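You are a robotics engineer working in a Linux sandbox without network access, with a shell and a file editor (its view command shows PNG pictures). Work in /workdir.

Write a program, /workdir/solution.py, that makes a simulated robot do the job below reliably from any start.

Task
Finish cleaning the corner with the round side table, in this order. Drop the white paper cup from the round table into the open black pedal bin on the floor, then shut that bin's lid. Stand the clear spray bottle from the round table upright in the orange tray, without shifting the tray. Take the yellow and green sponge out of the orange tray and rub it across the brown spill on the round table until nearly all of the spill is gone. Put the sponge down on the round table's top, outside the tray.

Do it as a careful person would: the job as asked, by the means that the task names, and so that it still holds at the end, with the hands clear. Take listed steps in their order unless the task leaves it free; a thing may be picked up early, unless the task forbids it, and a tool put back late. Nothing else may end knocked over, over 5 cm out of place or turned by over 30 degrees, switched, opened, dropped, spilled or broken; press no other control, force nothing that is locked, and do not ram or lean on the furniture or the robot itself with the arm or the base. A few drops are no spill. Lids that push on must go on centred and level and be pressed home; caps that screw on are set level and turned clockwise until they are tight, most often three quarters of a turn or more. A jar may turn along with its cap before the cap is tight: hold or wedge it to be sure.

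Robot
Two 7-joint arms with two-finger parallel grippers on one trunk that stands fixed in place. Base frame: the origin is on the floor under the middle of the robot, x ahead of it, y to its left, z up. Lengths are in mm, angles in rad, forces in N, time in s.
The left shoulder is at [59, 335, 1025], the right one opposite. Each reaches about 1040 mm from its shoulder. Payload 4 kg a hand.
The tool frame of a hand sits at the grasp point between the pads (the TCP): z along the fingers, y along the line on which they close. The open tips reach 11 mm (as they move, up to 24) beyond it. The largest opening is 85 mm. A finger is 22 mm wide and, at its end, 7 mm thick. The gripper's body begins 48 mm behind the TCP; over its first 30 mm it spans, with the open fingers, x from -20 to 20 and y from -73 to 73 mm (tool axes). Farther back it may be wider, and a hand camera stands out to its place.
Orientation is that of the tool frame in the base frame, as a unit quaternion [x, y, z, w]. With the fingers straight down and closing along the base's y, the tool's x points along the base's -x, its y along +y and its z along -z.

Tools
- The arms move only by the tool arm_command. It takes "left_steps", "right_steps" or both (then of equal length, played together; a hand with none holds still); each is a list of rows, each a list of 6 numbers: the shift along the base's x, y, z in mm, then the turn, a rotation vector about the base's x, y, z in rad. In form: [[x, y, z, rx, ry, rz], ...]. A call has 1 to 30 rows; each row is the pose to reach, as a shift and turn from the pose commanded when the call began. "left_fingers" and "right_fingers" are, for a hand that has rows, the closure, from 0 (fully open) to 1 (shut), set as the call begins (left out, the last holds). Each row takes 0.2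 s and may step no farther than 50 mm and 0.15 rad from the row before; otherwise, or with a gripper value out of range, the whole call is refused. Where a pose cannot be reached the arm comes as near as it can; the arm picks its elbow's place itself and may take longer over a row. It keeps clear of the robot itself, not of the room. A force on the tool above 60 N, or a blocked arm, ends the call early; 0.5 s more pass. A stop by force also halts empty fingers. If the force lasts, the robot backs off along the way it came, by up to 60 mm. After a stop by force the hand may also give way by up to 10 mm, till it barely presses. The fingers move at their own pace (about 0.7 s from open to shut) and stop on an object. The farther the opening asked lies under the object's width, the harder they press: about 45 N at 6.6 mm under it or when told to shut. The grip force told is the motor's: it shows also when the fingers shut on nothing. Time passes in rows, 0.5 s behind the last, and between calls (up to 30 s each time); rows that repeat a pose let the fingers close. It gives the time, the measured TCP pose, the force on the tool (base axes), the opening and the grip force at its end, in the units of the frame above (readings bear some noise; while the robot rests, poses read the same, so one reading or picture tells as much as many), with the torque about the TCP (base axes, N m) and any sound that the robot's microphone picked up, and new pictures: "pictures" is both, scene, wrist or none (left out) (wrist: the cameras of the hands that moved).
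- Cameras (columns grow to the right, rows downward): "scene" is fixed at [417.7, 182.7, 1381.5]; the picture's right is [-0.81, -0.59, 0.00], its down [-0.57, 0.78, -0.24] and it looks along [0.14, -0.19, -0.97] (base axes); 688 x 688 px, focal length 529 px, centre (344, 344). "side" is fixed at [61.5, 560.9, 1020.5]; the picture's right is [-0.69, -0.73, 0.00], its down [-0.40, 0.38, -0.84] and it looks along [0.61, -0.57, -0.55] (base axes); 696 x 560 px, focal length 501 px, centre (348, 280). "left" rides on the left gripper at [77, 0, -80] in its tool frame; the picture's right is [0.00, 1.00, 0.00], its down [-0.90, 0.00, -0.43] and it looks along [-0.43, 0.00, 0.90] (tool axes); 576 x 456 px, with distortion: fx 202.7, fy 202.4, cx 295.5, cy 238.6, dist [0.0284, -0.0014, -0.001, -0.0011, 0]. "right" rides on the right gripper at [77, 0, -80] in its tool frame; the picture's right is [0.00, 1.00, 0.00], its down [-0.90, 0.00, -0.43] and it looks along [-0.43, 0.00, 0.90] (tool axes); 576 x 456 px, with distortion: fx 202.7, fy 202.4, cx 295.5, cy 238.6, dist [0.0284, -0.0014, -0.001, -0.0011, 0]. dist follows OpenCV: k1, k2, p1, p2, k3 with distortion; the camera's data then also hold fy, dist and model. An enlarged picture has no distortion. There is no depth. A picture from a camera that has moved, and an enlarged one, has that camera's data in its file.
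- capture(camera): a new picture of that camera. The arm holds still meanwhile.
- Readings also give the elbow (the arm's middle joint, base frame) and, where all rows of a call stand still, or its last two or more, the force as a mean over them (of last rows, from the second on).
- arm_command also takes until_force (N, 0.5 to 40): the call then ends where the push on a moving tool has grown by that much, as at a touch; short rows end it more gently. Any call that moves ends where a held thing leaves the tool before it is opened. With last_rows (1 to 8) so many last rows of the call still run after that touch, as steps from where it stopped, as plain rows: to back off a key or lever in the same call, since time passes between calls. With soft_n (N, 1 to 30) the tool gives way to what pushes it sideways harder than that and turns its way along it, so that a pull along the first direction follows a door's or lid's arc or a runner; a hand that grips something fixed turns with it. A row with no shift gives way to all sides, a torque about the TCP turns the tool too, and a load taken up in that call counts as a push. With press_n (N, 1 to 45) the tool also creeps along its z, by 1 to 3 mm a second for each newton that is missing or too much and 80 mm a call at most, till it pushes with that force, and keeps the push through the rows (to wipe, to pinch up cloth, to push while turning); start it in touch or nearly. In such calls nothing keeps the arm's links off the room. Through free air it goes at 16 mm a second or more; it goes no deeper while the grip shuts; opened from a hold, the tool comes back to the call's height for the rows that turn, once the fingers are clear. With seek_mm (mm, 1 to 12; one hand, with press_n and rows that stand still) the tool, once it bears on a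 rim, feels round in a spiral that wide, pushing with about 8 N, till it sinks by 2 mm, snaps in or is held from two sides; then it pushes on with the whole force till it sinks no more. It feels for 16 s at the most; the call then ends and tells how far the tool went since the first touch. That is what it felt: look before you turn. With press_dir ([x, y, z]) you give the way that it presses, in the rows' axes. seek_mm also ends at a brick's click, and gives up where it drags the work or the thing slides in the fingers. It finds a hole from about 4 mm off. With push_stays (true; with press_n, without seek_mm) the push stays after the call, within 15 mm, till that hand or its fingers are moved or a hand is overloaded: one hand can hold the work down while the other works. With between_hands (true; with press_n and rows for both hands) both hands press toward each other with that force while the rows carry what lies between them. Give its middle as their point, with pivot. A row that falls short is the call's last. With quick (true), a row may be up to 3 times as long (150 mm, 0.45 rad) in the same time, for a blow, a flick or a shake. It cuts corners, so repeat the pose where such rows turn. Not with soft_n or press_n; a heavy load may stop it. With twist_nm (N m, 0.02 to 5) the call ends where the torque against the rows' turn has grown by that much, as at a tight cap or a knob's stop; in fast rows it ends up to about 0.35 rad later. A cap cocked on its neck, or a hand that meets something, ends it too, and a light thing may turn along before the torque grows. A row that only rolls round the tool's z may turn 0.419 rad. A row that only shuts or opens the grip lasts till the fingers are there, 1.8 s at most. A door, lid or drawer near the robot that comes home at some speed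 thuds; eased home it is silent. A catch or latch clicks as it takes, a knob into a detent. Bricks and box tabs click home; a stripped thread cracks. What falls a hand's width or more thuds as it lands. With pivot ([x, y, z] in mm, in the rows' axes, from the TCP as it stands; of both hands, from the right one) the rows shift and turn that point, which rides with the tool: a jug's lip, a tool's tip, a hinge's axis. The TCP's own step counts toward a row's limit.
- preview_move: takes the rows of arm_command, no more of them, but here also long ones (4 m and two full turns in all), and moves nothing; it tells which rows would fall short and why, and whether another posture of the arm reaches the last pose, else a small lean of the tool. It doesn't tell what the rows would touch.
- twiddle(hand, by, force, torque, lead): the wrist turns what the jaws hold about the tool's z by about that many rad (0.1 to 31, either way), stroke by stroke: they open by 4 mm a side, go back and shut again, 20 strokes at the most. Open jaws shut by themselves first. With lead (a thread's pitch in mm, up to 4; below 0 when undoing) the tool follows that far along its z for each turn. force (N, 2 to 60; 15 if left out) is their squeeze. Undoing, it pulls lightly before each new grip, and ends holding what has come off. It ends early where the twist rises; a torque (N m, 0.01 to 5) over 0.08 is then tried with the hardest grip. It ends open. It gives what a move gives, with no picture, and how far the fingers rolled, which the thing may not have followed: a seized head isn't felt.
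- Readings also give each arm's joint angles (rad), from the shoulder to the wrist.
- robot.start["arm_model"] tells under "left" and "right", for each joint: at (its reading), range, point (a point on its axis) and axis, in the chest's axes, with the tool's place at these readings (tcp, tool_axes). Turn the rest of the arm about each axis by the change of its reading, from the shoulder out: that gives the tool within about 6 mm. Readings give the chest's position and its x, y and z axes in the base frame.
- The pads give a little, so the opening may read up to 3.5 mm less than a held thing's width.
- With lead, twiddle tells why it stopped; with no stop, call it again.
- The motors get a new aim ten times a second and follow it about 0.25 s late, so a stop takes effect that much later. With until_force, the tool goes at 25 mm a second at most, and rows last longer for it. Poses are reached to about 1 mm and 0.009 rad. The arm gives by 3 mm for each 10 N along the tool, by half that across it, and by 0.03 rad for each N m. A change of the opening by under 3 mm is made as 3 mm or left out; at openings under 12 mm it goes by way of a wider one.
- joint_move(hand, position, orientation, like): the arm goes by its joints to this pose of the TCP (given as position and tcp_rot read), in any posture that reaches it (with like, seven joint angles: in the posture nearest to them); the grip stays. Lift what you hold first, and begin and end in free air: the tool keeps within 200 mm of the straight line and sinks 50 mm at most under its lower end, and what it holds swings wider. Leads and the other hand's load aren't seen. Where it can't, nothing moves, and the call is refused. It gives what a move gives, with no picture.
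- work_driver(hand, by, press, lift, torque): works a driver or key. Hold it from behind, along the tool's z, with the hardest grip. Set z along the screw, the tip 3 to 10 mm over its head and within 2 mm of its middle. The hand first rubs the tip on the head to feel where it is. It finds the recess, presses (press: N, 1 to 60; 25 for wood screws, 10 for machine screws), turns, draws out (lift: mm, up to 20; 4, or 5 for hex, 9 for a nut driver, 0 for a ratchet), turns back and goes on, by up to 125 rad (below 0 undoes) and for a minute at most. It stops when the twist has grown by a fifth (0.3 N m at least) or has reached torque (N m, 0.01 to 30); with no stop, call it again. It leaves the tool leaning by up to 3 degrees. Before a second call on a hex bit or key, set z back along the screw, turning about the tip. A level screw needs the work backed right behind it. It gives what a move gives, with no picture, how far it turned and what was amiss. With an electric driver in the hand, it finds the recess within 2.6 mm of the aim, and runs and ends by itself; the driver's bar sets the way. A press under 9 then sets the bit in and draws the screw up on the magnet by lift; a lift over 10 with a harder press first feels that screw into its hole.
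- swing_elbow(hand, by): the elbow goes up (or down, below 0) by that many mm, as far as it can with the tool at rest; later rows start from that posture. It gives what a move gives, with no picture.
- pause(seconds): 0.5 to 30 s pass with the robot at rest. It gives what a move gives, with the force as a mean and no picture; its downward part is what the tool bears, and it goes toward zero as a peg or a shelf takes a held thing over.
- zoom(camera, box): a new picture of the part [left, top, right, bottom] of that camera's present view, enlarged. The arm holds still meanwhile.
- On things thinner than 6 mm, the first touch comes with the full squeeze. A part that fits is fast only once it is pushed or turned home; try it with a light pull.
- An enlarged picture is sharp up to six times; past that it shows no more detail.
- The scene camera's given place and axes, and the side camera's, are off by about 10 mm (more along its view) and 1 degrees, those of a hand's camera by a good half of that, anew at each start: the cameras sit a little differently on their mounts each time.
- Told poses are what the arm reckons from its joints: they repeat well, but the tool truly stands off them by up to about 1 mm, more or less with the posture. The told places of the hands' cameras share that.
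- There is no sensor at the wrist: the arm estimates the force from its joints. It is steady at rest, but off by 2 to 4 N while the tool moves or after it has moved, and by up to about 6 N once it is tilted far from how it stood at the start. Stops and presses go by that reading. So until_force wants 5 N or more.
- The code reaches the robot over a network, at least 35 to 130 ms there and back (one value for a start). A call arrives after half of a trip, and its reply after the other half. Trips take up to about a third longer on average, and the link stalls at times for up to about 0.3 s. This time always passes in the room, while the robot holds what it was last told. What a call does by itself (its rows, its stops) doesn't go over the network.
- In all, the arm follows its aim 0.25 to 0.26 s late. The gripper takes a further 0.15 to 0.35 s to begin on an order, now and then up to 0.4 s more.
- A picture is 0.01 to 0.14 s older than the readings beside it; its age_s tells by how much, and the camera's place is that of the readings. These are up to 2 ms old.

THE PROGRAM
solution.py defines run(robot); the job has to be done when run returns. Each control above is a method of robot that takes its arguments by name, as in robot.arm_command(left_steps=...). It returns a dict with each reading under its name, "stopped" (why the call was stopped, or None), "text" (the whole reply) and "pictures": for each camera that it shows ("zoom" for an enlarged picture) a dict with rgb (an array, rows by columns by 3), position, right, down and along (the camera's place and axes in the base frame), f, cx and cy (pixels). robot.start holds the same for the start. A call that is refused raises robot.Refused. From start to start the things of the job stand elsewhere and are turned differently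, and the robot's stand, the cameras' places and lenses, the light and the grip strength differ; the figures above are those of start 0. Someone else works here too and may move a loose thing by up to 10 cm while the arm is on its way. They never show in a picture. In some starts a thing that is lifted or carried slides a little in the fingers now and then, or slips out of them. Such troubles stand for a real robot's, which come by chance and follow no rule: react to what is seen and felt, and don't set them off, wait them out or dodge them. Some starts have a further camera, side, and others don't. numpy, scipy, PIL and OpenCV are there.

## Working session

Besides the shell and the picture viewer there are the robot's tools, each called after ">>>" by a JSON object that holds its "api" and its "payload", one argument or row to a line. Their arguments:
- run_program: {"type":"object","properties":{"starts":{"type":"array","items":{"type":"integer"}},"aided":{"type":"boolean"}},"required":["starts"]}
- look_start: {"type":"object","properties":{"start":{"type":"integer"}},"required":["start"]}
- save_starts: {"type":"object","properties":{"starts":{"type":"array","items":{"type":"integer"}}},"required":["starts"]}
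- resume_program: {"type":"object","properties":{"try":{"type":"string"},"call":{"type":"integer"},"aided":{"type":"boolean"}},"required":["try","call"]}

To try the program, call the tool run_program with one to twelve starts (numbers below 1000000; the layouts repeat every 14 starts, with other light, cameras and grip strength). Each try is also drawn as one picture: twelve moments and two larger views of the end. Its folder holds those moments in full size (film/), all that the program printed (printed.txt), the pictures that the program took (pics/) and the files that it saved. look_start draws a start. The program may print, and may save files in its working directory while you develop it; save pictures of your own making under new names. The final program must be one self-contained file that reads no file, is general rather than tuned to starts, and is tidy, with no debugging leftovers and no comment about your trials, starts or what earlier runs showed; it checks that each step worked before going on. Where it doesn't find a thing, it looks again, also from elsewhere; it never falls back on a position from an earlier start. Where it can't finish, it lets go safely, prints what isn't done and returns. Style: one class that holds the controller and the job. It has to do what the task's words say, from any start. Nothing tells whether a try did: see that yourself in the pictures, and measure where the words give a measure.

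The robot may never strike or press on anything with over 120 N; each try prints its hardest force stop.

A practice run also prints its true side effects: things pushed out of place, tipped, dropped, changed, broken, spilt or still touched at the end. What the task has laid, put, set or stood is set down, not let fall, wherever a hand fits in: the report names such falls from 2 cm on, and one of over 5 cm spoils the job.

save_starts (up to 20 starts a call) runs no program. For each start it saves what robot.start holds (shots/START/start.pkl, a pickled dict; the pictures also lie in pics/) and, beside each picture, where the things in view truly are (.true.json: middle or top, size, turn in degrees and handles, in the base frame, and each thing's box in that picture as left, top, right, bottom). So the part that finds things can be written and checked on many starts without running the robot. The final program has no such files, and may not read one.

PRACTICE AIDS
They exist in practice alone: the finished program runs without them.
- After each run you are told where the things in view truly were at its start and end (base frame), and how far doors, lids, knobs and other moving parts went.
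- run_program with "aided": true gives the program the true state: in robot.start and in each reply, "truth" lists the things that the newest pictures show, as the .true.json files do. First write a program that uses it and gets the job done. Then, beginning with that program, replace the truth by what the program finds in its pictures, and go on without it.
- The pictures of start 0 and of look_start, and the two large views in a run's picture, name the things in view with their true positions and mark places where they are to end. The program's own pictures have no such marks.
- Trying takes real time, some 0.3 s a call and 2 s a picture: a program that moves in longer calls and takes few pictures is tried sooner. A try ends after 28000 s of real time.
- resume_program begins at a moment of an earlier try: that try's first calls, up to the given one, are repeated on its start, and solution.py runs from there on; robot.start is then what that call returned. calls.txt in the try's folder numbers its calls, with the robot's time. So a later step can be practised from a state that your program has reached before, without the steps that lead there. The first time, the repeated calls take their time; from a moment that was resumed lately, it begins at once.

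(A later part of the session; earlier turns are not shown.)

```bash
cd /workdir; wc -l src/*.py; cat src/10_base.py src/30_arm.py
```

```text
  148 src/10_base.py
  115 src/15_see.py
  117 src/20_match.py
   74 src/22_things.py
  320 src/30_arm.py
  223 src/35_find.py
  369 src/40_job.py
    4 src/50_run.py
   61 src/dev_both.py
   38 src/dev_log.py
   25 src/dev_slip.py
   78 src/dev_truth.py
   18 src/exp_cup.py
 1590 total
"""Clean the corner with the round side table: cup, bin lid, spray bottle, spill, sponge.

Lengths are in mm and angles in degrees; a pose is a pair (position, rotation matrix).
"""
import itertools

import cv2
import numpy as np
from scipy.optimize import least_squares
from scipy.spatial import KDTree
from scipy.spatial.transform import Rotation

UP = np.array([0.0, 0.0, 1.0])
OPEN = 85.0
REACH = (258.0, 716.0)          # shoulder to wrist, short of the ends of the elbow joint
REST_JOINTS = [-0.5, 0.5, -0.3, 2.2, 0.2, 0.4, 0.0]
MOUNT_ERRORS = {"scene": [10, 10, 15, 1, 1, 1], "left": [6, 6, 8, 0.6, 0.6, 0.6], "right": [6, 6, 8, 0.6, 0.6, 0.6]}

# Sizes of the things. Where they stand is always found in the pictures.
TABLE_HEIGHT, TABLE_RADIUS, INLAY_RADIUS, DESK_HEIGHT = 521.0, 279.0, 247.0, 760.0
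TRAY_HALF, TRAY_HEIGHT, TRAY_FLOOR = np.array([135.0, 114.0]), 45.0, 3.0
TRAY_SLICES = [(44.0, 1.6, 19.5), (36.0, 1.6, 19.5), (2.0, 23.0, 15.0)]      # height, inset, corner radius
CUP_RADIUS, CUP_HEIGHT = 32.5, 70.0
BOTTLE_RADIUS, BOTTLE_HEIGHT = 21.5, 185.0
SPONGE_HALF = np.array([45.0, 30.0, 16.0])
SPONGE_SLICES = [(16.0, 0.5, 7.0), (8.0, 0.0, 7.0)]
BIN_RADIUS, BIN_HEIGHT, HINGE_OUT = 128.0, 312.0, 139.0
LID_LENGTH, LID_THICKNESS = 269.0, 35.0


# ---------------------------------------------------------------- geometry

def heading(az):
    az = np.radians(az)
    return np.stack([np.cos(az), np.sin(az), np.zeros_like(az)], axis=-1)


def bearing(v):
    return float(np.degrees(np.arctan2(v[1], v[0])))


def wrap(angle, period=360.0):
    return (angle + period / 2) % period - period / 2


def turn(axis, angle):
    return Rotation.from_rotvec(np.radians(angle) * np.asarray(axis, float)).as_matrix()


def hand_axes(az, tilt):
    """Fingers leaning by tilt from straight down toward az, the camera on the far side."""
    return turn(UP, az) @ turn([0, 1, 0], -tilt) @ np.diag([1.0, -1.0, -1.0])


def shifted(pose, by):
    return pose[0] + by, pose[1]


def backed(pose, by):
    return pose[0] - by * pose[1][:, 2], pose[1]


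def stacked(poses):
    return np.array([p for p, _ in poses]), np.array([a for _, a in poses])


def pose_gap(first, second):
    """The distance and the angle between two poses."""
    angle = Rotation.from_matrix(first[1] @ second[1].T).magnitude()
    return np.linalg.norm(first[0] - second[0]), np.degrees(angle)


def sample_path(poses, step, angle_step=0.12):
    """Poses along the straight lines through the given ones, without the first."""
    out = []
    for (p, a), (q, b) in zip(poses, poses[1:]):
        spin = Rotation.from_matrix(b @ a.T).as_rotvec()
        count = int(max(np.linalg.norm(q - p) / step, np.linalg.norm(spin) / angle_step)) + 1
        t = np.arange(1, count + 1)[:, None] / count
        out += zip(p + t * (q - p), Rotation.from_rotvec(t * spin).as_matrix() @ a)
    return out


def rows_from(origin, poses):
    p, a = origin
    return [np.r_[q - p, Rotation.from_matrix(b @ a.T).as_rotvec()].tolist() for q, b in poses]


def corner_gap(*overhangs):
    """Signed distance to a block, from how far a point overhangs it along each axis."""
    outside = np.sqrt(sum(np.maximum(o, 0) ** 2 for o in overhangs))
    return outside + np.minimum(np.maximum.reduce(np.broadcast_arrays(*overhangs)), 0)


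def oblong_gap(points, centre, yaw, half, rounding=0.0):
    """Signed distance, seen from above, to a rectangle with rounded corners."""
    d = points[..., :2] - centre[:2]
    along, across = d @ heading(yaw)[:2], d @ heading(yaw + 90)[:2]
    return corner_gap(abs(along) - half[0] + rounding, abs(across) - half[1] + rounding) - rounding


def cylinder_gap(points, foot, axis, radius, low, high):
    d = points - foot
    h = d @ axis
    off = np.linalg.norm(d - h[..., None] * axis, axis=-1)
    return corner_gap(off - radius, np.maximum(low - h, h - high))


def lid_frame(mouth, az, angle):
    """The bin's hinge, the direction from it along the lid, and the lid's outward normal."""
    out, a = heading(az), np.radians(angle)
    return mouth + HINGE_OUT * out, np.sin(a) * UP - np.cos(a) * out, np.cos(a) * UP + np.sin(a) * out


def finger_tip(opening):
    """How far the tips reach beyond the grasp point."""
    return 24.0 - 13.0 * (opening / OPEN) ** 2


def hand_spheres(opening):
    """The gripper, its cameras and the wrist as rows of (x, y, z, radius) in the tool frame."""
    tip, half = finger_tip(opening), opening / 2
    balls = [(0, 0, -66, 18), (80, 0, -96, 21), (52, 0, -113, 9), (-46, 0, -95, 19), (-46, 0, -109, 19)]
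    balls += [(62, y, -150, 24) for y in (-28, 0, 28)]
    balls += [(0, 0, z, 41) for z in range(-130, -311, -30)]
    for side in (-1, 1):
        balls.append((0, side * 21, -70, 19))
        for x in (-1, 1):
            balls += [(5 * x, side * (half + 6), tip - back, 6) for back in (6, 16, 26, 36)]
            knuckle, root = np.array([half + 19, tip - 52]), np.array([48 + 0.16 * opening, -84])
            for y, z in np.linspace(knuckle, root, 3):
                balls.append((7 * x, side * y, z, 12))
            balls.append((10 * x, side * (half / 2 + 8), tip / 2 - 56, 9))
    return np.array(balls, float)


def rod_spheres(foot, axis, sections):
    return np.array([np.r_[foot + h * axis, radius] for h, radius in sections])


def sponge_spheres(centre, yaw):
    corners = itertools.product((-33, -11, 11, 33), (-18, 0, 18), (-4, 4))
    return np.array([np.r_[centre + turn(UP, yaw) @ c, 12.0] for c in corners])


def into_hand(spheres, pose):
    return np.c_[(spheres[:, :3] - pose[0]) @ pose[1], spheres[:, 3]]



class CornerCleaner:
    """Drives the two arms, keeps track of what stands where, and does the job."""

    def __init__(self, robot):
        self.robot = robot
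        self.state = robot.start
        self.table = None       # middle of its top
        self.desk = None        # (a point on its front edge, direction away from us)
        self.bin = None         # (middle of its mouth, direction of the hinge, lid angle)
        self.tray = None        # (middle of its foot, yaw)
        self.cup = None         # (middle of its foot, axis)
        self.bottle = None      # (middle of its foot, axis)
        self.sponge = None      # (middle, yaw)
        self.spill = None       # points of the table's top that it covered at first
        self.remains = None     # those that it still covers
        self.mounts = {}        # camera: the shift and turn that put its told pose right
        self.load = {"left": None, "right": None}       # spheres in the tool frame
        self.taken_at = {}      # hand: the pose in which it took its load
        self.gentle = False     # whether the load is held too lightly to be felt
        self.arms = {}
        for hand, model in robot.start["arm_model"].items():
            joints = np.array(model["point"]) + robot.start["chest position"]
            tcp = np.array(model["tcp"]) + robot.start["chest position"]
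            links = np.diff([joints[1], joints[3], joints[5], tcp], axis=0)
            self.arms[hand] = (joints[1], *np.linalg.norm(links, axis=1))

    # ------------------------------------------------------------ arm control

    def pose(self, hand):
        return (np.array(self.state[hand + "_position"]),
                Rotation.from_quat(self.state[hand + "_tcp_rot"]).as_matrix())

    def opening(self, hand):
        return self.state[hand + "_grip_width"]

    def body(self, hand):
        """The hand and its load as spheres in the tool frame."""
        spheres = hand_spheres(self.opening(hand))
        return spheres if self.load[hand] is None else np.vstack([spheres, self.load[hand]])

    def radial(self, hand, point):
        """The direction from the shoulder to a point."""
        return bearing(point - self.arms[hand][0])

    def command(self, hand, rows, **options):
        self.state = self.robot.arm_command(**{hand + "_steps": rows}, **options)
        return self.state["stopped"] is None

    def follow(self, hand, poses, step=35.0, **options):
        """Go through the poses in straight lines; False if the arm stopped or fell short."""
        samples = sample_path([self.pose(hand)] + list(poses), step)
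        for first in range(0, len(samples), 30):
            if not self.command(hand, rows_from(self.pose(hand), samples[first:first + 30]), **options):
                return False
        return np.linalg.norm(self.pose(hand)[0] - samples[-1][0]) < 12

    def grip(self, hand, opening):
        if abs(self.opening(hand) - opening) > 2:
            self.command(hand, [[0.0] * 6], **{hand + "_fingers": float(1 - opening / OPEN)})

    def previews(self, hand, poses):
        rows = rows_from(self.pose(hand), sample_path([self.pose(hand)] + list(poses), 150.0, 0.4))
        return "fall short" not in self.robot.preview_move(**{hand + "_steps": rows[:30]})["text"]

    @staticmethod
    def rest_pose(hand):
        return np.array([370.0, 400.0 if hand == "left" else -400.0, 840.0]), hand_axes(0, 0)

    def take_rest_posture(self, hand):
        position, axes = self.rest_pose(hand)
        self.state = self.robot.joint_move(hand=hand, position=position.tolist(), like=REST_JOINTS,
                                           orientation=Rotation.from_matrix(axes).as_quat().tolist())

    def wake(self, hand):
        """Draw the hand back from wherever it starts and bring its camera to the far side."""
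        position, axes = self.pose(hand)
        rest = self.rest_pose(hand)[0]
        self.follow(hand, [(np.r_[position[:2], max(position[2], rest[2])], axes), (rest, axes)])
        self.take_rest_posture(hand)
        self.grip(hand, OPEN)
        return np.linalg.norm(self.pose(hand)[0] - rest) < 30

    def rest(self, hand):
        """Park the hand out of the overhead camera's way and undo the drift of its joints."""
        rest = self.rest_pose(hand)
        if np.linalg.norm(self.pose(hand)[0] - rest[0]) > 15:
            self.travel(hand, rest) or self.travel(hand, (rest[0], self.pose(hand)[1]))
        drift = np.abs(np.array(self.state[hand + "_joint angles"]) - REST_JOINTS).max()
        if drift > 0.7 and self.pose(hand)[0][2] > rest[0][2] - 20:
            self.take_rest_posture(hand)

    # ------------------------------------------------------------ room to move

    def lid_frame(self, angle):
        return lid_frame(*self.bin[:2], angle)

    def obstacles(self, points):
        """Signed distance from the points to each thing that is known and not in a hand."""
        gaps = {}
        if self.table is not None:
            gaps["table"] = cylinder_gap(points, self.table, UP, TABLE_RADIUS, -80, 0)
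        if self.tray is not None:
            height = points[..., 2] - self.tray[0][2]
            inset = -oblong_gap(points, *self.tray, TRAY_HALF, 20)
            wall = np.clip(23 - 0.22 * height, 13, 23)
            gaps["tray"] = corner_gap(np.maximum(-inset, inset - wall), height - TRAY_HEIGHT)
        if self.desk is not None:
            edge, away = self.desk
            depth, above = (points - edge) @ away, points[..., 2] - edge[2]
            beside_table = TABLE_RADIUS + 15 - np.linalg.norm((points - self.table)[..., :2], axis=-1)
            gaps["desk"] = np.minimum.reduce([corner_gap(-depth, np.maximum(above, -28 - above)),
                                              corner_gap(20 - depth, np.maximum(above, -84 - above)),
                                              corner_gap(20 - depth, above, beside_table),
                                              corner_gap(160 - depth, above)])
        if self.bin is not None:
            mouth, az, angle = self.bin
            hinge, along, normal = self.lid_frame(angle)
            gaps["bin"] = cylinder_gap(points, mouth, UP, BIN_RADIUS, -BIN_HEIGHT, 5)
            gaps["lid"] = cylinder_gap(points, hinge + HINGE_OUT * along, normal, BIN_RADIUS + 2, 0, 28)
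            gaps["behind the bin"] = 115 - (points - hinge) @ heading(az)
        if self.cup is not None:
            gaps["cup"] = cylinder_gap(points, *self.cup, CUP_RADIUS, 0, CUP_HEIGHT)
        if self.bottle is not None:
            gaps["bottle"] = cylinder_gap(points, *self.bottle, BOTTLE_RADIUS, 0, 125)
            gaps["trigger"] = cylinder_gap(points, *self.bottle, 36, 121, BOTTLE_HEIGHT)
        if self.sponge is not None:
            gaps["sponge"] = corner_gap(oblong_gap(points, *self.sponge, SPONGE_HALF, 8),
                                        points[..., 2] - self.sponge[0][2] - SPONGE_HALF[2])
        return gaps

    def strain(self, hand, positions, axes):
        """0 where the arm reaches with ease, elbow up; 1 and more at the ends of its joints."""
        shoulder, upper, fore, tool = self.arms[hand]
        wrist = positions - tool * axes[..., 2]
        span = np.linalg.norm(wrist - shoulder, axis=-1, keepdims=True)
        line = (wrist - shoulder) / span
        lift = UP - line * line[..., 2:]
        lift /= np.linalg.norm(lift, axis=-1, keepdims=True)
        part = (span ** 2 + upper ** 2 - fore ** 2) / (2 * span)
        elbow = shoulder + part * line + np.sqrt(np.maximum(upper ** 2 - part ** 2, 0)) * lift
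        bend = np.arccos(np.clip(((wrist - elbow) * axes[..., 2]).sum(-1) / fore, -1, 1))
        span = span[..., 0]
        worst = np.maximum.reduce([(REACH[0] - span) / 20, (span - REACH[1]) / 12, (bend - 2.0) / 0.25])
        return np.maximum(worst + 1, 0) ** 2

    def clearances(self, poses, spheres):
        """For each obstacle, the gap to the spheres of the tool frame at each pose."""
        positions, axes = stacked(poses)
        points = positions[:, None] + spheres[:, :3] @ axes.transpose(0, 2, 1)
        return {name: (gap - spheres[:, 3]).min(axis=1) for name, gap in self.obstacles(points).items()}

    def crowding(self, hand, poses, spheres, wanted=None, usual=25.0):
        """A cost for each pose: 0 with the wanted room all round, inf if it touches or is out of reach."""
        strain = self.strain(hand, *stacked(poses))
        cost = np.where(strain < 1.5, 0.3 * strain, np.inf)
        for name, gap in self.clearances(poses, spheres).items():
            room = (wanted or {}).get(name, usual)
            if room is not None:
                cost += np.where(gap < 2.0, np.inf, (np.maximum(room - gap, 0) / room) ** 2)
        return cost

    def ways(self, hand, start, goal):
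        """Straight and roundabout ways between two poses, short and easy ones first."""
        ways = [[goal]]
        for rise, draw in itertools.product((0, 20, 45, 70, 100, 140, 200), (0, -60, 50, 110, 180)):
            first, last = (p + rise * UP - draw * heading(self.radial(hand, p)) for p, _ in (start, goal))
            level = max(first[2], last[2])
            routes = [(first, goal[0]), (start[0], last), (first, last),
                      (np.r_[first[:2], level], np.r_[last[:2], level])]
            turns = [(start[1], goal[1]), (start[1], start[1]), (goal[1], goal[1])]
            ways += [[(p, a), (q, b), goal] for (p, q), (a, b) in itertools.product(routes, turns)]

        def effort(way):
            positions, axes = stacked([start] + sample_path([start] + way, 40.0, 0.15))
            wrists = positions - 150 * axes[..., 2]
            length = np.linalg.norm(np.diff([positions, wrists], axis=1), axis=-1).sum() / 2
            return length + 150 * self.strain(hand, positions, axes).max()

        return sorted(ways, key=effort)

    def way_out(self, hand, pose, spheres):
        """Short steps from a pose in a tight place, each toward where there is more room."""
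        steps, path = 10 * grid(*[(0, 1, -1)] * 3), [pose]
        while len(path) < 20:
            best = np.argmin(self.crowding(hand, [shifted(path[-1], step) for step in steps], spheres, usual=45.0))
            if best == 0:
                break
            path.append(shifted(path[-1], steps[best]))
        return path

    def clear_ways(self, hand, goal):
        """Ways to a pose that keep hand and load off the room, the narrow ones last."""
        start, spheres = self.pose(hand), self.body(hand)
        ends = self.clearances([start, goal], spheres)

        def shortfall(way):
            samples = sample_path([start] + way, 15.0, 0.08)
            from_start, from_goal = (np.linalg.norm(stacked(samples)[0] - p, axis=1) for p, _ in (start, goal))
            worst = 0.0
            for name, gap in self.clearances(samples, spheres).items():
                room = np.minimum(ends[name][0] + 0.15 * from_start, ends[name][1] + 0.15 * from_goal)
                worst = max(worst, np.max((np.minimum(room, 22.0) - gap) / np.clip(room, 8.0, 22.0)))
            return worst

        narrow = []
        for winding in (False, True):
            out, back = (self.way_out(hand, pose, spheres) if winding else [pose] for pose in (start, goal))
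            for middle in self.ways(hand, out[-1], back[-1]):
                way = out[1:] + middle + back[-2::-1]
                lack = shortfall(way)
                if lack <= 0.25:
                    yield way
                elif lack <= 0.7:
                    narrow.append((lack, way))
        yield from (way for _, way in sorted(narrow, key=lambda pair: pair[0]))

    def travel(self, hand, goal, step=35.0):
        """Go to a pose by the first clear way that the arm can take."""
        for way in itertools.islice(self.clear_ways(hand, goal), 24):
            if self.previews(hand, way):
                return self.follow(hand, way, step)
        return False

    # ------------------------------------------------------------ picking up and setting down

    def holds(self, hand):
        return self.gentle or (self.state[hand + "_grasp_force"] > 0.9 and self.opening(hand) > 20)

    def still_holds(self, hand):
        """A thing that slides in the fingers eases the grip for a moment, so feel twice."""
        if not self.holds(hand):
            self.state = self.robot.pause(seconds=1.0)
        if not self.holds(hand):
            self.load[hand] = None
        return self.load[hand] is not None

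    def best_grasp(self, hand, grasps, costs, wanted, retreat):
        """The (cost, grasp) that leaves most room on the way in, or (inf, None)."""
        spheres = hand_spheres(OPEN)
        total = np.array(costs, float) + self.crowding(hand, grasps, spheres, wanted)
        for distance in (25, 55, 90, 130):
            total += self.crowding(hand, [retreat(g, distance) for g in grasps], spheres, wanted) / 3
        best = int(np.argmin(total))
        return total[best], grasps[best] if np.isfinite(total[best]) else None

    def close_in(self, hand, find, plan, retreat):
        """Bring the open hand round a thing, looking again at each stage and starting over if it moved."""
        stages = (130, 70, 35, 0)
        self.grip(hand, OPEN)
        reached = 0
        for _ in range(12):
            grasp = plan(hand)[1]
            if grasp is None:
                break
            if reached:
                off, turned = pose_gap(self.pose(hand), retreat(grasp, stages[reached - 1]))
                if off > (25, 18, 12, 8)[reached - 1] or turned > 20:
                    self.back_off(hand, retreat, 70 - stages[reached - 1])
                    reached = 0
            if reached == len(stages):
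                return True
            aim = retreat(grasp, stages[reached])
            arrived = self.follow(hand, [aim], 14.0, until_force=12) if reached else self.travel(hand, aim)
            reached += 1
            if not (arrived and find(hand)):
                break
        if reached:
            self.back_off(hand, retreat, 90 - stages[reached - 1])
        return False

    def back_off(self, hand, retreat, distance):
        if distance > 0:
            self.follow(hand, [retreat(self.pose(hand), distance)], 20.0)

    def pick_up(self, hand, openings, spheres, gentle=False):
        """Shut the fingers on a thing in steps, lifting a little after each."""
        self.taken_at[hand], self.gentle = self.pose(hand), gentle
        self.load[hand] = into_hand(spheres, self.pose(hand))
        for opening in openings:
            self.grip(hand, opening)
            if gentle:
                self.state = self.robot.pause(seconds=1.5)
            self.follow(hand, [shifted(self.pose(hand), 12 / len(openings) * UP)], 8.0)
        return self.still_holds(hand)

    def carry(self, hand, goal):
        for _ in range(8):
            arrived = self.travel(hand, goal, 35.0 if self.gentle else 22.0)
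            if not self.still_holds(hand):
                return False
            if arrived:
                return True
        return False

    def lower(self, hand, depth, force=5.0):
        """Go down until hand or load bears on something; False if it met nothing."""
        bottom = shifted(self.pose(hand), -depth * UP)
        for _ in range(3):
            if self.follow(hand, [bottom], 8.0, until_force=force):
                return False
            if "force" in (self.state["stopped"] or ""):
                break
        return True

    def let_go(self, hand, retreat):
        self.grip(hand, OPEN)
        self.load[hand] = None
        self.back_off(hand, retreat, 90)

    def withdraw(self, hand, retreat):
        """Put back what the hand may still hold, open it and park it."""
        if self.load[hand] is not None:
            self.carry(hand, shifted(self.taken_at[hand], 12 * UP))
            self.lower(hand, max(self.pose(hand)[0][2] - self.taken_at[hand][0][2], 0) + 8)
        if self.opening(hand) < OPEN - 5:
            self.let_go(hand, retreat)
        self.rest(hand)
        return True
```

```bash
cd /workdir; cat src/15_see.py src/20_match.py src/22_things.py
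```

```text
# ---------------------------------------------------------------- pictures

def make_view(picture, camera):
    """A picture without lens distortion, with its pinhole model and a mask of its usable pixels."""
    rgb = np.asarray(picture["rgb"], np.uint8)
    free = np.ones(rgb.shape[:2], np.uint8)
    f, centre = picture["f"], np.array([picture["cx"], picture["cy"]]) - 0.5
    if "dist" in picture:
        lens, pinhole = (np.array([[f, 0, centre[0]], [0, fy, centre[1]], [0, 0, 1]]) for fy in (picture["fy"], f))
        rgb, free = (cv2.undistort(image, lens, np.array(picture["dist"]), None, pinhole) for image in (rgb, free))
    free = cv2.erode(free, np.ones((11, 11), np.uint8), borderValue=0)
    return {"camera": camera, "f": f, "centre": centre, "origin": np.array(picture["position"], float),
            "axes": np.array([picture["right"], picture["down"], picture["along"]], float).T,
            "rgb": cv2.GaussianBlur(rgb.astype(np.float32), (0, 0), 0.7), "free": free, "fields": {}}


def remounted(view, mount):
    """The view with its camera shifted (mm) and turned (degrees) along its own axes."""
    return dict(view, origin=view["origin"] + view["axes"] @ mount[:3], axes=view["axes"] @ turn(mount[3:], 1))


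def project(view, points):
    local = (points - view["origin"]) @ view["axes"]
    return view["centre"] + view["f"] * local[..., :2] / np.maximum(local[..., 2:], 1.0)


def on_level(view, pixels, z):
    """Where the rays through the pixels meet a level plane."""
    rays = np.c_[(pixels - view["centre"]) / view["f"], np.ones(len(pixels))] @ view["axes"].T
    return view["origin"] + rays * (z - view["origin"][2]) / np.minimum(rays[:, 2:], -1e-3)


def sample(image, pixels):
    """The image's values at an array of pixel positions; 0 outside of it."""
    flat = pixels.reshape(-1, 2).astype(np.float32)
    grid = np.pad(flat, ((0, -len(flat) % 512), (0, 0))).reshape(-1, 512, 2)
    values = cv2.remap(image.astype(np.float32, copy=False), grid, None, cv2.INTER_LINEAR)
    return values.reshape(-1, *image.shape[2:])[:len(flat)].reshape(pixels.shape[:-1] + image.shape[2:])


def blank_out(view, spheres):
    """Take what the spheres hide out of the view's usable pixels."""
    rows, columns = np.mgrid[0:view["free"].shape[0]:4, 0:view["free"].shape[1]:4]
    rays = np.dstack([(columns - view["centre"][0]) / view["f"], (rows - view["centre"][1]) / view["f"], np.ones(rows.shape)])
    rays /= np.linalg.norm(rays, axis=-1, keepdims=True)
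    local = (spheres[:, :3] - view["origin"]) @ view["axes"]
    grazing = np.sqrt(np.maximum((local ** 2).sum(axis=1) - spheres[:, 3] ** 2, 0))
    hidden = ((rays @ local.T > grazing) & (grazing > 0)).any(axis=-1).astype(np.uint8)
    hidden = cv2.resize(cv2.dilate(hidden, np.ones((3, 3), np.uint8)), view["free"].shape[::-1])
    view["free"] = view["free"] * (1 - hidden)


def without_specks(mask, size):
    return cv2.morphologyEx(mask.astype(np.uint8), cv2.MORPH_OPEN, np.ones((size, size), np.uint8)) > 0


def outline(view, mask):
    """Usable pixels on the border of the largest patch of a mask."""
    doubled = cv2.resize(without_specks(mask, 3).astype(np.uint8), None, fx=2, fy=2, interpolation=cv2.INTER_NEAREST)
    contours = cv2.findContours(doubled, cv2.RETR_EXTERNAL, cv2.CHAIN_APPROX_NONE)[0]
    if not contours:
        return np.zeros((0, 2))
    pixels = max(contours, key=cv2.contourArea)[:, 0] / 2 - 0.25
    pixels = pixels[::len(pixels) // 300 + 1]
    return pixels[sample(view["free"], pixels) > 0.9]


def tray_outline(view):
    red, green, blue = view["rgb"].transpose(2, 0, 1)
    glow = np.where(red > 1.6 * blue, red - 1.3 * green, 0)
    return outline(view, glow > max(0.45 * np.percentile(glow, 99.3), 18))


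def sponge_outline(view):
    red, green, blue = cv2.GaussianBlur(view["rgb"], (0, 0), 1.0).transpose(2, 0, 1)
    return outline(view, (green > 1.2 * red + 2) & (green > 1.1 * blue + 1) & (view["free"] > 0))


def block_misfit(view, pixels, centre, yaw, half, slices):
    """How far outside of a block's silhouette each pixel lies, in mm."""
    return np.min([oblong_gap(on_level(view, pixels, centre[2] + h), centre, yaw, half - inset, rounding)
                   for h, inset, rounding in slices], axis=0)


def fit_block(view, pixels, z, half, slices):
    """The (centre, yaw) of the block with this outline, or None if it is another shape or too little of it."""
    if len(pixels) < 40:
        return None
    points = on_level(view, pixels, z + slices[0][0])
    (x, y), _, angle = cv2.minAreaRect(points[:, :2].astype(np.float32))
    fits = [least_squares(lambda p: block_misfit(view, pixels, np.r_[p[:2], z], p[2], half, slices),
                          [x, y, yaw], loss="cauchy", f_scale=1.5) for yaw in (angle, angle + 90)]
    fit = min(fits, key=lambda fit: fit.cost)
    centre = np.r_[fit.x[:2], z]
    close = abs(fit.fun) < 3 + 1.5 * np.linalg.norm(centre - view["origin"]) / view["f"]
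    sectors = np.unique(np.arctan2(*(points[close] - centre).T[:2]) // (np.pi / 8))
    return (centre, wrap(fit.x[2], 180)) if len(sectors) >= 9 and close.mean() > 0.5 else None


def inlay_outline(view, table):
    """Pixels where the table's pale inlay meets its brown border."""
    radii = INLAY_RADIUS + np.arange(-28.0, 29.0)
    spokes = np.array([heading(az) for az in range(0, 360, 2)])
    pixels = project(view, table + spokes[:, None] * radii[:, None])
    rgb = sample(view["rgb"], pixels) + 8
    fall = np.log(rgb[:, :-4, 1:].sum(-1) / rgb[:, 4:, 1:].sum(-1))
    rows, at = np.arange(len(spokes)), np.clip(fall.argmax(axis=1) + 2, 6, len(radii) - 7)
    inner, outer = rgb[rows, at - 6], rgb[rows, at + 6]
    good = (outer[:, 0] / outer[:, 2] > 1.3 * inner[:, 0] / inner[:, 2]) & (inner[:, 0] < 1.25 * inner[:, 1])
    good &= (outer[:, 0] < 0.8 * inner[:, 0]) & (sample(view["free"], pixels[rows, at]) > 0.9)
    step = rgb[..., 1][rows[:, None], at[:, None] + np.arange(-5, 6)]
    middle = at - 5.5 + np.clip((step - step[:, -1:]) / np.maximum(step[:, :1] - step[:, -1:], 1), 0, 1).sum(axis=1)
    return project(view, table + spokes * (radii[0] + middle)[:, None])[good]


# ---------------------------------------------------------------- matching shapes to pictures

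def edge_field(view):
    """Edge strength and direction as doubled-angle vectors, sharp and then ever more spread out."""
    if "edges" not in view["fields"]:
        tone = np.log(view["rgb"] + 12)
        gx, gy = cv2.Scharr(tone, -1, 1, 0) / 32, cv2.Scharr(tone, -1, 0, 1) / 32
        field = cv2.GaussianBlur(np.dstack([(gx * gx - gy * gy).sum(-1), 2 * (gx * gy).sum(-1)]), (0, 0), 0.7)
        size = np.linalg.norm(field, axis=-1, keepdims=True)
        floor = 0.0008 + 4 * np.median(size[view["free"] > 0])
        field *= view["free"][..., None] / (size + floor)
        levels = [field] + [cv2.GaussianBlur(field, (0, 0), blur) * gain for blur, gain in ((2, 1.3), (4, 2), (8, 3))]
        view["fields"]["edges"] = np.hstack(levels)
    return view["fields"]["edges"]


def edge_match(view, lines, spread):
    """How well each row of lines, given as (rows, lines, points, 3), lies on edges; spread is the slack in mm."""
    pixels = project(view, lines)
    middles, spans = (pixels[:, :, 1:] + pixels[:, :, :-1]) / 2, np.diff(pixels, axis=2)
    depth = np.maximum((lines[:, :1, :1] - view["origin"]) @ view["axes"][:, 2], 30)
    level = np.clip(np.round(np.log2(view["f"] * spread / depth)), 0, 3)
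    usable = sample(view["free"], middles)
    middles[..., 0] += level * view["free"].shape[1]
    field = sample(edge_field(view), middles)
    dx, dy = spans[..., 0], spans[..., 1]
    match = (field[..., 0] * (dy * dy - dx * dx) - 2 * field[..., 1] * dx * dy) / (dx * dx + dy * dy + 1e-6)
    return (usable * np.minimum(match, 1)).mean(axis=(1, 2)) / (0.25 + 0.75 * usable.mean(axis=(1, 2)))


def square_to(axes):
    """Two unit vectors square to each axis and to each other."""
    first = np.cross(axes, [0.31, 0.83, 0.05])
    first /= np.linalg.norm(first, axis=-1, keepdims=True)
    return first, np.cross(axes, first)


def ring(feet, axes, height, radius, count=32):
    """For each foot and axis, one closed line round the axis."""
    first, second = square_to(axes)
    a = np.linspace(0, 2 * np.pi, count + 1)[:, None]
    spokes = np.cos(a) * first[..., None, :] + np.sin(a) * second[..., None, :]
    return ((feet + height * axes)[:, None] + radius * spokes)[:, None]


def disc_outline(view, middles, normals, back, front, count):
    """The line that bounds a thick disc in the view; back and front are (height, radius) of its two rims."""
    low, high = (ring(middles, normals, *rim, count) for rim in (back, front))
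    rim_in_sight = ((low - middles[:, None, None]) * (view["origin"] - low)).sum(axis=-1, keepdims=True) > 0
    front_in_sight = ((view["origin"] - middles) * normals).sum(axis=-1) > 0
    return np.where(rim_in_sight == front_in_sight[:, None, None, None], low, high)


def facing(view, feet, axes):
    """The camera's height along each axis, its distance from it, and the directions to it and aside."""
    offset = view["origin"] - feet
    height = (offset * axes).sum(axis=-1, keepdims=True)
    distance = np.linalg.norm(offset - height * axes, axis=-1, keepdims=True) + 1e-6
    toward = (offset - height * axes) / distance
    return height, distance, toward, np.cross(axes, toward)


def flanks(view, feet, axes, low, high, count):
    """The two lines that bound a cone in the view; low and high are (height, radius)."""
    height, distance, toward, aside = facing(view, feet, axes)
    cosine = np.clip((low[1] + (height - low[0]) * (high[1] - low[1]) / (high[0] - low[0])) / distance, -1, 1)
    spokes = np.stack([cosine * toward + side * np.sqrt(1 - cosine ** 2) * aside for side in (-1, 1)], axis=1)
    heights, radii = np.linspace(low, high, count + 1).T[..., None]
    return feet[:, None, None] + heights * axes[..., None, None, :] + radii * spokes[:, :, None]


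def near_arc(view, feet, axes, height, radius, count):
    """The part of a ring that faces the camera."""
    _, _, toward, aside = facing(view, feet, axes)
    a = np.linspace(-1.2, 1.2, count + 1)[:, None]
    return ((feet + height * axes)[:, None] + radius * (np.cos(a) * toward[:, None] + np.sin(a) * aside[:, None]))[:, None]


def share(view, points, colour):
    """For each row of points, the part of those in sight that have a colour."""
    pixels = project(view, points).reshape(len(points), -1, 2)
    usable = sample(view["free"], pixels)
    return (colour(*np.moveaxis(sample(view["rgb"], pixels) + 4, -1, 0)) * usable).sum(axis=1) / (usable.sum(axis=1) + 0.3)


def grid(*ranges):
    return np.stack(np.meshgrid(*ranges, indexing="ij"), axis=-1).reshape(-1, len(ranges)).astype(float)


def spots(centre, radius, step):
    """Grid points within a circle, as (x, y)."""
    offsets = grid(*[np.arange(-radius, radius + 1, step)] * 2)
    return centre[:2] + offsets[np.linalg.norm(offsets, axis=1) <= radius]


def level_map(half, step):
    """The points of a level square round the origin, and the shape of the picture that they make."""
    steps = np.arange(-half, half, step)
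    return grid(steps, steps, [0]), (len(steps), len(steps))


def best_match(score, guesses, steps):
    """The (score, parameters) of the best guess, after the most promising few are refined on ever finer grids."""
    steps = np.array(steps, float)
    values = np.concatenate([score(part, 0.6 * steps[0]) for part in np.array_split(guesses, len(guesses) // 2000 + 1)])
    seeds = []
    for _ in range(12):
        seeds.append(guesses[np.argmax(values)])
        values[(abs(guesses - seeds[-1]) < 2.5 * steps).all(axis=1)] = -np.inf
    offsets = grid(*[(0, -1, 1)] * len(steps)) * steps
    for scale in (0.6, 0.45, 0.3, 0.2, 0.15, 0.1, 0.06):
        trials = np.array(seeds)[:, None] + scale * offsets
        values = score(trials.reshape(-1, len(steps)), 0.6 * scale * steps[0]).reshape(len(seeds), -1)
        seeds = trials[np.arange(len(seeds)), values.argmax(axis=1)]
    return values.max(), seeds[values.max(axis=1).argmax()]


def is_tan(red, green, blue):
    return (red > 1.05 * green) & (red < 1.7 * green) & (blue < 0.85 * green)


def is_brown(red, green, blue):
    return (red > 1.25 * green) & (red > 1.5 * blue) & (red < 3 * green)


def is_pale(red, green, blue):
    return (green > 55) & (abs(red - green) < 0.2 * green) & (abs(blue - green) < 0.16 * green)


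def is_black(red, green, blue):
    return np.maximum(red, green) < 30


def table_match(view, places, spread):
    """The top's brown border."""
    tops = np.c_[places, np.full(len(places), TABLE_HEIGHT)]
    edges = sum(edge_match(view, ring(tops, UP, 0, radius, 64), spread) for radius in (INLAY_RADIUS, TABLE_RADIUS))
    return (edges + share(view, ring(tops, UP, 0, (INLAY_RADIUS + TABLE_RADIUS) / 2, 64), is_brown)) / 3


def desk_match(view, lines, spread, table):
    """The desk top's front edge; lines are rows of (distance from the table's middle, direction)."""
    away = heading(lines[:, 1])
    middles = np.r_[table[:2], DESK_HEIGHT] + lines[:, :1] * away
    points = middles[:, None] + np.linspace(-280, 280, 29)[:, None] * np.cross(UP, away)[:, None]
    return edge_match(view, points[:, None], spread)


def mouth_match(view, places, spread):
    """The bin's black, round top."""
    mouths = np.c_[places, np.full(len(places), BIN_HEIGHT)]
    inside = np.concatenate([ring(mouths, UP, 0, radius, 12) for radius in (60, 115)], axis=1)
    return 0.6 * edge_match(view, ring(mouths, UP, 0, BIN_RADIUS - 4, 48), spread) + 0.4 * share(view, inside, is_black)


def lid_match(view, bins, spread):
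    """The raised black lid; bins are rows of (x, y, direction of the hinge, lid angle)."""
    hinges, along, normals = lid_frame(np.c_[bins[:, :2], np.full(len(bins), BIN_HEIGHT)], bins[:, 2], bins[:, 3:])
    middles = hinges + HINGE_OUT * along
    inside = np.concatenate([ring(middles, normals, 8, radius, 12) for radius in (60, 115)], axis=1)
    border = disc_outline(view, middles, normals, (1.5, BIN_RADIUS), (14.5, BIN_RADIUS - 3.3), 48)
    return 0.6 * edge_match(view, border, spread) + 0.4 * share(view, inside, is_black)


def bin_match(view, bins, spread):
    return (mouth_match(view, bins[:, :2], spread) + lid_match(view, bins, spread)) / 2


def cup_match(view, feet, axes, spread):
    """The round rim and the tan inside."""
    rim = edge_match(view, ring(feet, axes, CUP_HEIGHT - 1, CUP_RADIUS - 1), spread)
    return 0.7 * rim + 0.3 * share(view, ring(feet, axes, CUP_HEIGHT - 1, CUP_RADIUS - 7, 16), is_tan)


def bottle_match(view, feet, axes, spread):
    """The body's flanks and foot, the liquid's level, the collar and the pale head; flanks that run on count against it."""
    body, radius = ((4, BOTTLE_RADIUS), (108, BOTTLE_RADIUS)), BOTTLE_RADIUS
    parts = [(0.28, flanks(view, feet, axes, *body, 12)), (0.14, near_arc(view, feet, axes, 1, radius - 1, 8)),
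             (0.12, ring(feet, axes, 87, radius - 1.5, 16)), (0.1, flanks(view, feet, axes, (131, 15), (147, 15), 3)),
             (0.08, near_arc(view, feet, axes, 131, 15, 8)), (0.08, near_arc(view, feet, axes, 147, 14.5, 8))]
    edges = sum(weight * edge_match(view, lines, spread) for weight, lines in parts)
    running_on = edge_match(view, flanks(view, feet, axes, (-70, radius), (-25, radius), 4), spread)
    head = feet[:, None] + np.arange(135.0, 175, 6)[:, None] * axes[..., None, :]
    return edges - 0.1 * np.maximum(running_on, 0) + 0.2 * share(view, head, is_pale)


def together(match, views, *known):
    """A score that is the mean of a match over several views."""
    return lambda guesses, spread: np.mean([match(view, guesses, spread, *known) for view in views], axis=0)
```

```bash
cd /workdir; cat src/35_find.py
```

```text
    # ------------------------------------------------------------ looking

    def picture(self, hand, around):
        """A hand camera's picture, or else the overhead one's, enlarged round a point if one is given."""
        if hand or around is None:
            return self.robot.capture(camera=hand or "scene")["pictures"][hand or "scene"]
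        whole = make_view(self.robot.start["pictures"]["scene"], "scene")
        half = 330 * whole["f"] / ((around - whole["origin"]) @ whole["axes"][:, 2])
        size = np.array(whole["free"].shape[::-1])
        middle = np.clip(project(whole, around + 40 * UP), 0, size)
        box = np.clip([middle - half, middle + half], 0, size).astype(int).ravel().tolist()
        return self.robot.zoom(camera="scene", box=box)["pictures"]["zoom"]

    def look(self, hand=None, around=None):
        """A new view, with the hands and what they hold masked out."""
        camera = hand or "scene"
        view = remounted(make_view(self.picture(hand, around), camera), self.mounts[camera])
        for arm in self.arms:
            (position, axes), spheres = self.pose(arm), self.body(arm)
            blank_out(view, np.c_[position + spheres[:, :3] @ axes.T, spheres[:, 3] + 2])
        return view

    def lookouts(self, hand, target):
        """Two poses from which a hand's camera looks down on a point."""
        sides = np.array([-25, 25] if hand == "left" else [25, -25])
        return [(target - 300 * heading(az) + 310 * UP, hand_axes(az, 32)) for az in self.radial(hand, target) + sides]

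    def seek(self, find, target=None):
        """Look for a thing from overhead and, failing that, from the free hands in several places."""
        if find():
            return True
        for hand in self.arms:
            if self.load[hand] is None:
                poses = self.lookouts(hand, self.table if target is None else target)
                found = any(self.travel(hand, pose) and find(hand) for pose in poses)
                self.rest(hand)
                if found:
                    return True
        return find()

    # ------------------------------------------------------------ the furniture

    def find_table(self, hand=None):
        """A first estimate of the tray and of the table round it."""
        view = self.look(hand)
        tray = fit_block(view, tray_outline(view), TABLE_HEIGHT, TRAY_HALF, TRAY_SLICES)
        if tray is None:
            return False
        score, place = best_match(together(table_match, [view]), spots(tray[0], 230, 12), (12, 12))
        if score > 0.25:
            self.tray, self.table = tray, np.r_[place, TABLE_HEIGHT]
        return score > 0.25

    def calibrate(self, views):
        """Fit table, tray and camera mounts so that all views agree; False if they don't."""
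        sights = []
        for view in views:
            place = best_match(together(table_match, [view]), spots(self.table, 60, 12), (12, 12))[1]
            sights.append((view, tray_outline(view)[::3], inlay_outline(view, np.r_[place, TABLE_HEIGHT])[::2]))
        errors = np.array(list(MOUNT_ERRORS.values()))

        def unpack(x):
            return (np.r_[x[:2], TABLE_HEIGHT], (np.r_[x[2:4], TABLE_HEIGHT], x[4]),
                    dict(zip(MOUNT_ERRORS, x[5:].reshape(errors.shape) * errors)))

        def misfits(x):
            table, tray, mounts = unpack(x)
            parts = []
            for told, tray_pixels, inlay_pixels in sights:
                view = remounted(told, mounts[told["camera"]])
                parts += [block_misfit(view, tray_pixels, *tray, TRAY_HALF, TRAY_SLICES),
                          np.linalg.norm(on_level(view, inlay_pixels, TABLE_HEIGHT) - table, axis=1) - INLAY_RADIUS]
            return np.concatenate(parts)

        def residuals(x):
            mm = misfits(x)
            return np.r_[np.sign(mm) * np.sqrt(np.log1p(mm ** 2 / 4.5)), x[5:]]

        first = np.r_[self.table[:2], self.tray[0][:2], self.tray[1], np.zeros(errors.size)]
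        fit = least_squares(residuals, first, x_scale=np.r_[[10] * 4, 2, np.ones(errors.size)])
        self.table, self.tray, self.mounts = unpack(fit.x)
        return np.mean(abs(misfits(fit.x)) < 4) > 0.85

    def survey(self):
        """Look at the table from overhead and from both hands; find the furniture and the cameras' mounts."""
        self.mounts = {camera: np.zeros(6) for camera in MOUNT_ERRORS}
        self.desk = self.bin = self.cup = self.bottle = self.sponge = None
        if not self.seek(self.find_table, np.array([REACH[1], 0.0, TABLE_HEIGHT])):
            return False
        views = [self.look(around=self.table), self.look()]
        for hand in self.arms:
            views += [self.look(hand) for pose in self.lookouts(hand, self.table) if self.travel(hand, pose)]
            self.rest(hand)
        if not self.calibrate(views):
            return False
        views = [remounted(view, self.mounts[view["camera"]]) for view in views]
        lines = grid(np.arange(-200, 400, 8), np.arange(-100, 101, 2))
        score, (distance, az) = best_match(together(desk_match, views, self.table), lines, (8, 2))
        if score > 0.3:
            self.desk = (np.r_[self.table[:2], DESK_HEIGHT] + distance * heading(az), heading(az))
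        if not (self.place_bin(views[1:]) or self.seek(self.find_bin, self.table / 2 + 260 * UP)):
            return False
        self.cup, self.bottle, self.sponge = (next(filter(None, map(locate, views)), None)
                                              for locate in (self.cup_in, self.bottle_in, self.sponge_in))
        return True

    def place_bin(self, views):
        """Find the bin and its lid; a lid that was up and is no longer there counts as shut."""
        known = self.bin is not None
        guesses = spots(self.bin[0], 140, 14) if known else spots(self.table, 900, 14)
        score, (x, y) = best_match(together(mouth_match, views), guesses, (14, 14))
        if score < 0.62:
            return False
        directions = self.bin[1] + np.arange(-24, 25, 4) if known else np.arange(0, 360, 4)
        guesses = grid([x], [y], directions, np.arange(82, 111, 4))
        found = best_match(together(bin_match, views), guesses, (10, 10, 4, 4))[1]
        if together(lid_match, views)(found[None], 1.0)[0] > 0.62:
            self.bin = (np.r_[found[:2], BIN_HEIGHT], found[2], found[3])
        elif known and views[0]["camera"] == "scene":
            self.bin = (self.bin[0], self.bin[1], 0.0)
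        else:
            return False
        return True

    def find_bin(self, hand=None):
        return self.place_bin([self.look(hand)])

    def place_tray(self, view):
        """Whether the view shows the tray; its place is fitted anew if it has moved."""
        pixels = tray_outline(view)
        misfit = block_misfit(view, pixels, *self.tray, TRAY_HALF, TRAY_SLICES)
        if np.sum(abs(misfit) < 6) > 20 and np.mean(misfit > 6) < 0.1:
            return True
        found = fit_block(view, pixels, TABLE_HEIGHT, TRAY_HALF, TRAY_SLICES)
        self.tray = found or self.tray
        return found is not None

    def find_tray(self, hand=None):
        return self.place_tray(self.look(hand, self.table))

    # ------------------------------------------------------------ the loose things

    def support(self, places):
        """The points of the table's top, or of the tray's floor, at these places."""
        return np.c_[places, TABLE_HEIGHT + TRAY_FLOOR * (oblong_gap(places, *self.tray, TRAY_HALF) < 0)]

    def standing(self, view, match, last, least):
        """The (foot, axis) of an upright thing anywhere on the table, with a bias to where it last was."""
        def score(places, spread):
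            stayed = last is not None and np.linalg.norm(places - last[0][:2], axis=1) < 15
            return match(view, self.support(places), UP, spread) + 0.13 * stayed

        value, place = best_match(score, spots(self.table, TABLE_RADIUS, 6), (6, 6))
        return (self.support(place[None])[0], UP) if value > least else None

    def cup_in(self, view):
        return self.standing(view, cup_match, self.cup, 0.82)

    def bottle_in(self, view):
        return self.standing(view, bottle_match, self.bottle, 0.65)

    def sponge_in(self, view):
        middle = TABLE_HEIGHT + TRAY_FLOOR / 2 + SPONGE_HALF[2]
        found = fit_block(view, sponge_outline(view), middle, SPONGE_HALF[:2], SPONGE_SLICES)
        return found and (self.support(found[0][None, :2])[0] + SPONGE_HALF[2] * UP, found[1])

    def find_loose(self, wanted, hand):
        """Look for one loose thing, and note on the way if another known one has been moved."""
        view = self.look(hand, self.table)
        self.place_tray(view)
        seen = False
        for name, locate in (("cup", self.cup_in), ("bottle", self.bottle_in), ("sponge", self.sponge_in)):
            last = getattr(self, name)
            found = locate(view) if name == wanted or last is not None else None
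            if found is not None and (name == wanted or np.linalg.norm(found[0] - last[0]) > 25):
                setattr(self, name, found)
                seen |= name == wanted
        return seen

    def find_cup(self, hand=None):
        return self.find_loose("cup", hand)

    def find_bottle(self, hand=None):
        return self.find_loose("bottle", hand)

    def find_sponge(self, hand=None):
        return self.find_loose("sponge", hand)

    def cup_in_bin(self, hand=None):
        """Whether a patch of paper shows through the bin's mouth."""
        view = self.look(hand, self.bin[0])
        offsets, shape = level_map(96, 3)
        pixels = project(view, self.bin[0] + offsets)
        red, green, blue = sample(view["rgb"], pixels).T
        inside = (np.linalg.norm(offsets, axis=1) < 96) & (sample(view["free"], pixels) > 0.9)
        paper = inside & ((red > 75) | (is_tan(red, green, blue) & (red > 35)))
        return without_specks(paper.reshape(shape), 5).sum() > 40

    def find_spill(self, hand=None):
        """Note where the spill lies; what of it was left before and can't be seen now stays noted."""
        view = self.look(hand, self.table)
        offsets, shape = level_map(INLAY_RADIUS, 2.5)
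        pixels = project(view, self.table + offsets)
        red, green, blue = sample(view["rgb"], pixels).T + 2
        seen = (np.linalg.norm(offsets, axis=1) < INLAY_RADIUS - 4) & (sample(view["free"], pixels) > 0.9)
        seen &= (red > 0.85 * green) & (red < 1.4 * green) & (green > 15)
        if seen.sum() < 2000:
            return False
        yellow = np.log(green / blue)
        stained = without_specks((seen & (yellow > np.percentile(yellow[seen], 30) + 0.21)).reshape(shape), 3)
        if self.spill is None:
            count, labels, stats, _ = cv2.connectedComponentsWithStats(stained.astype(np.uint8))
            if count < 2 or stats[1:, cv2.CC_STAT_AREA].max() < 300:
                return False
            stained = labels == 1 + np.argmax(stats[1:, cv2.CC_STAT_AREA])
            self.spill = self.remains = self.table + offsets[stained.ravel()]
        else:
            points = self.table + offsets
            near = KDTree(self.spill).query(points, distance_upper_bound=15)[0] < 15
            was_left = KDTree(self.remains).query(points, distance_upper_bound=1)[0] < 1
            self.remains = points[(stained.ravel() & near) | (was_left & ~seen)]
        return True
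```

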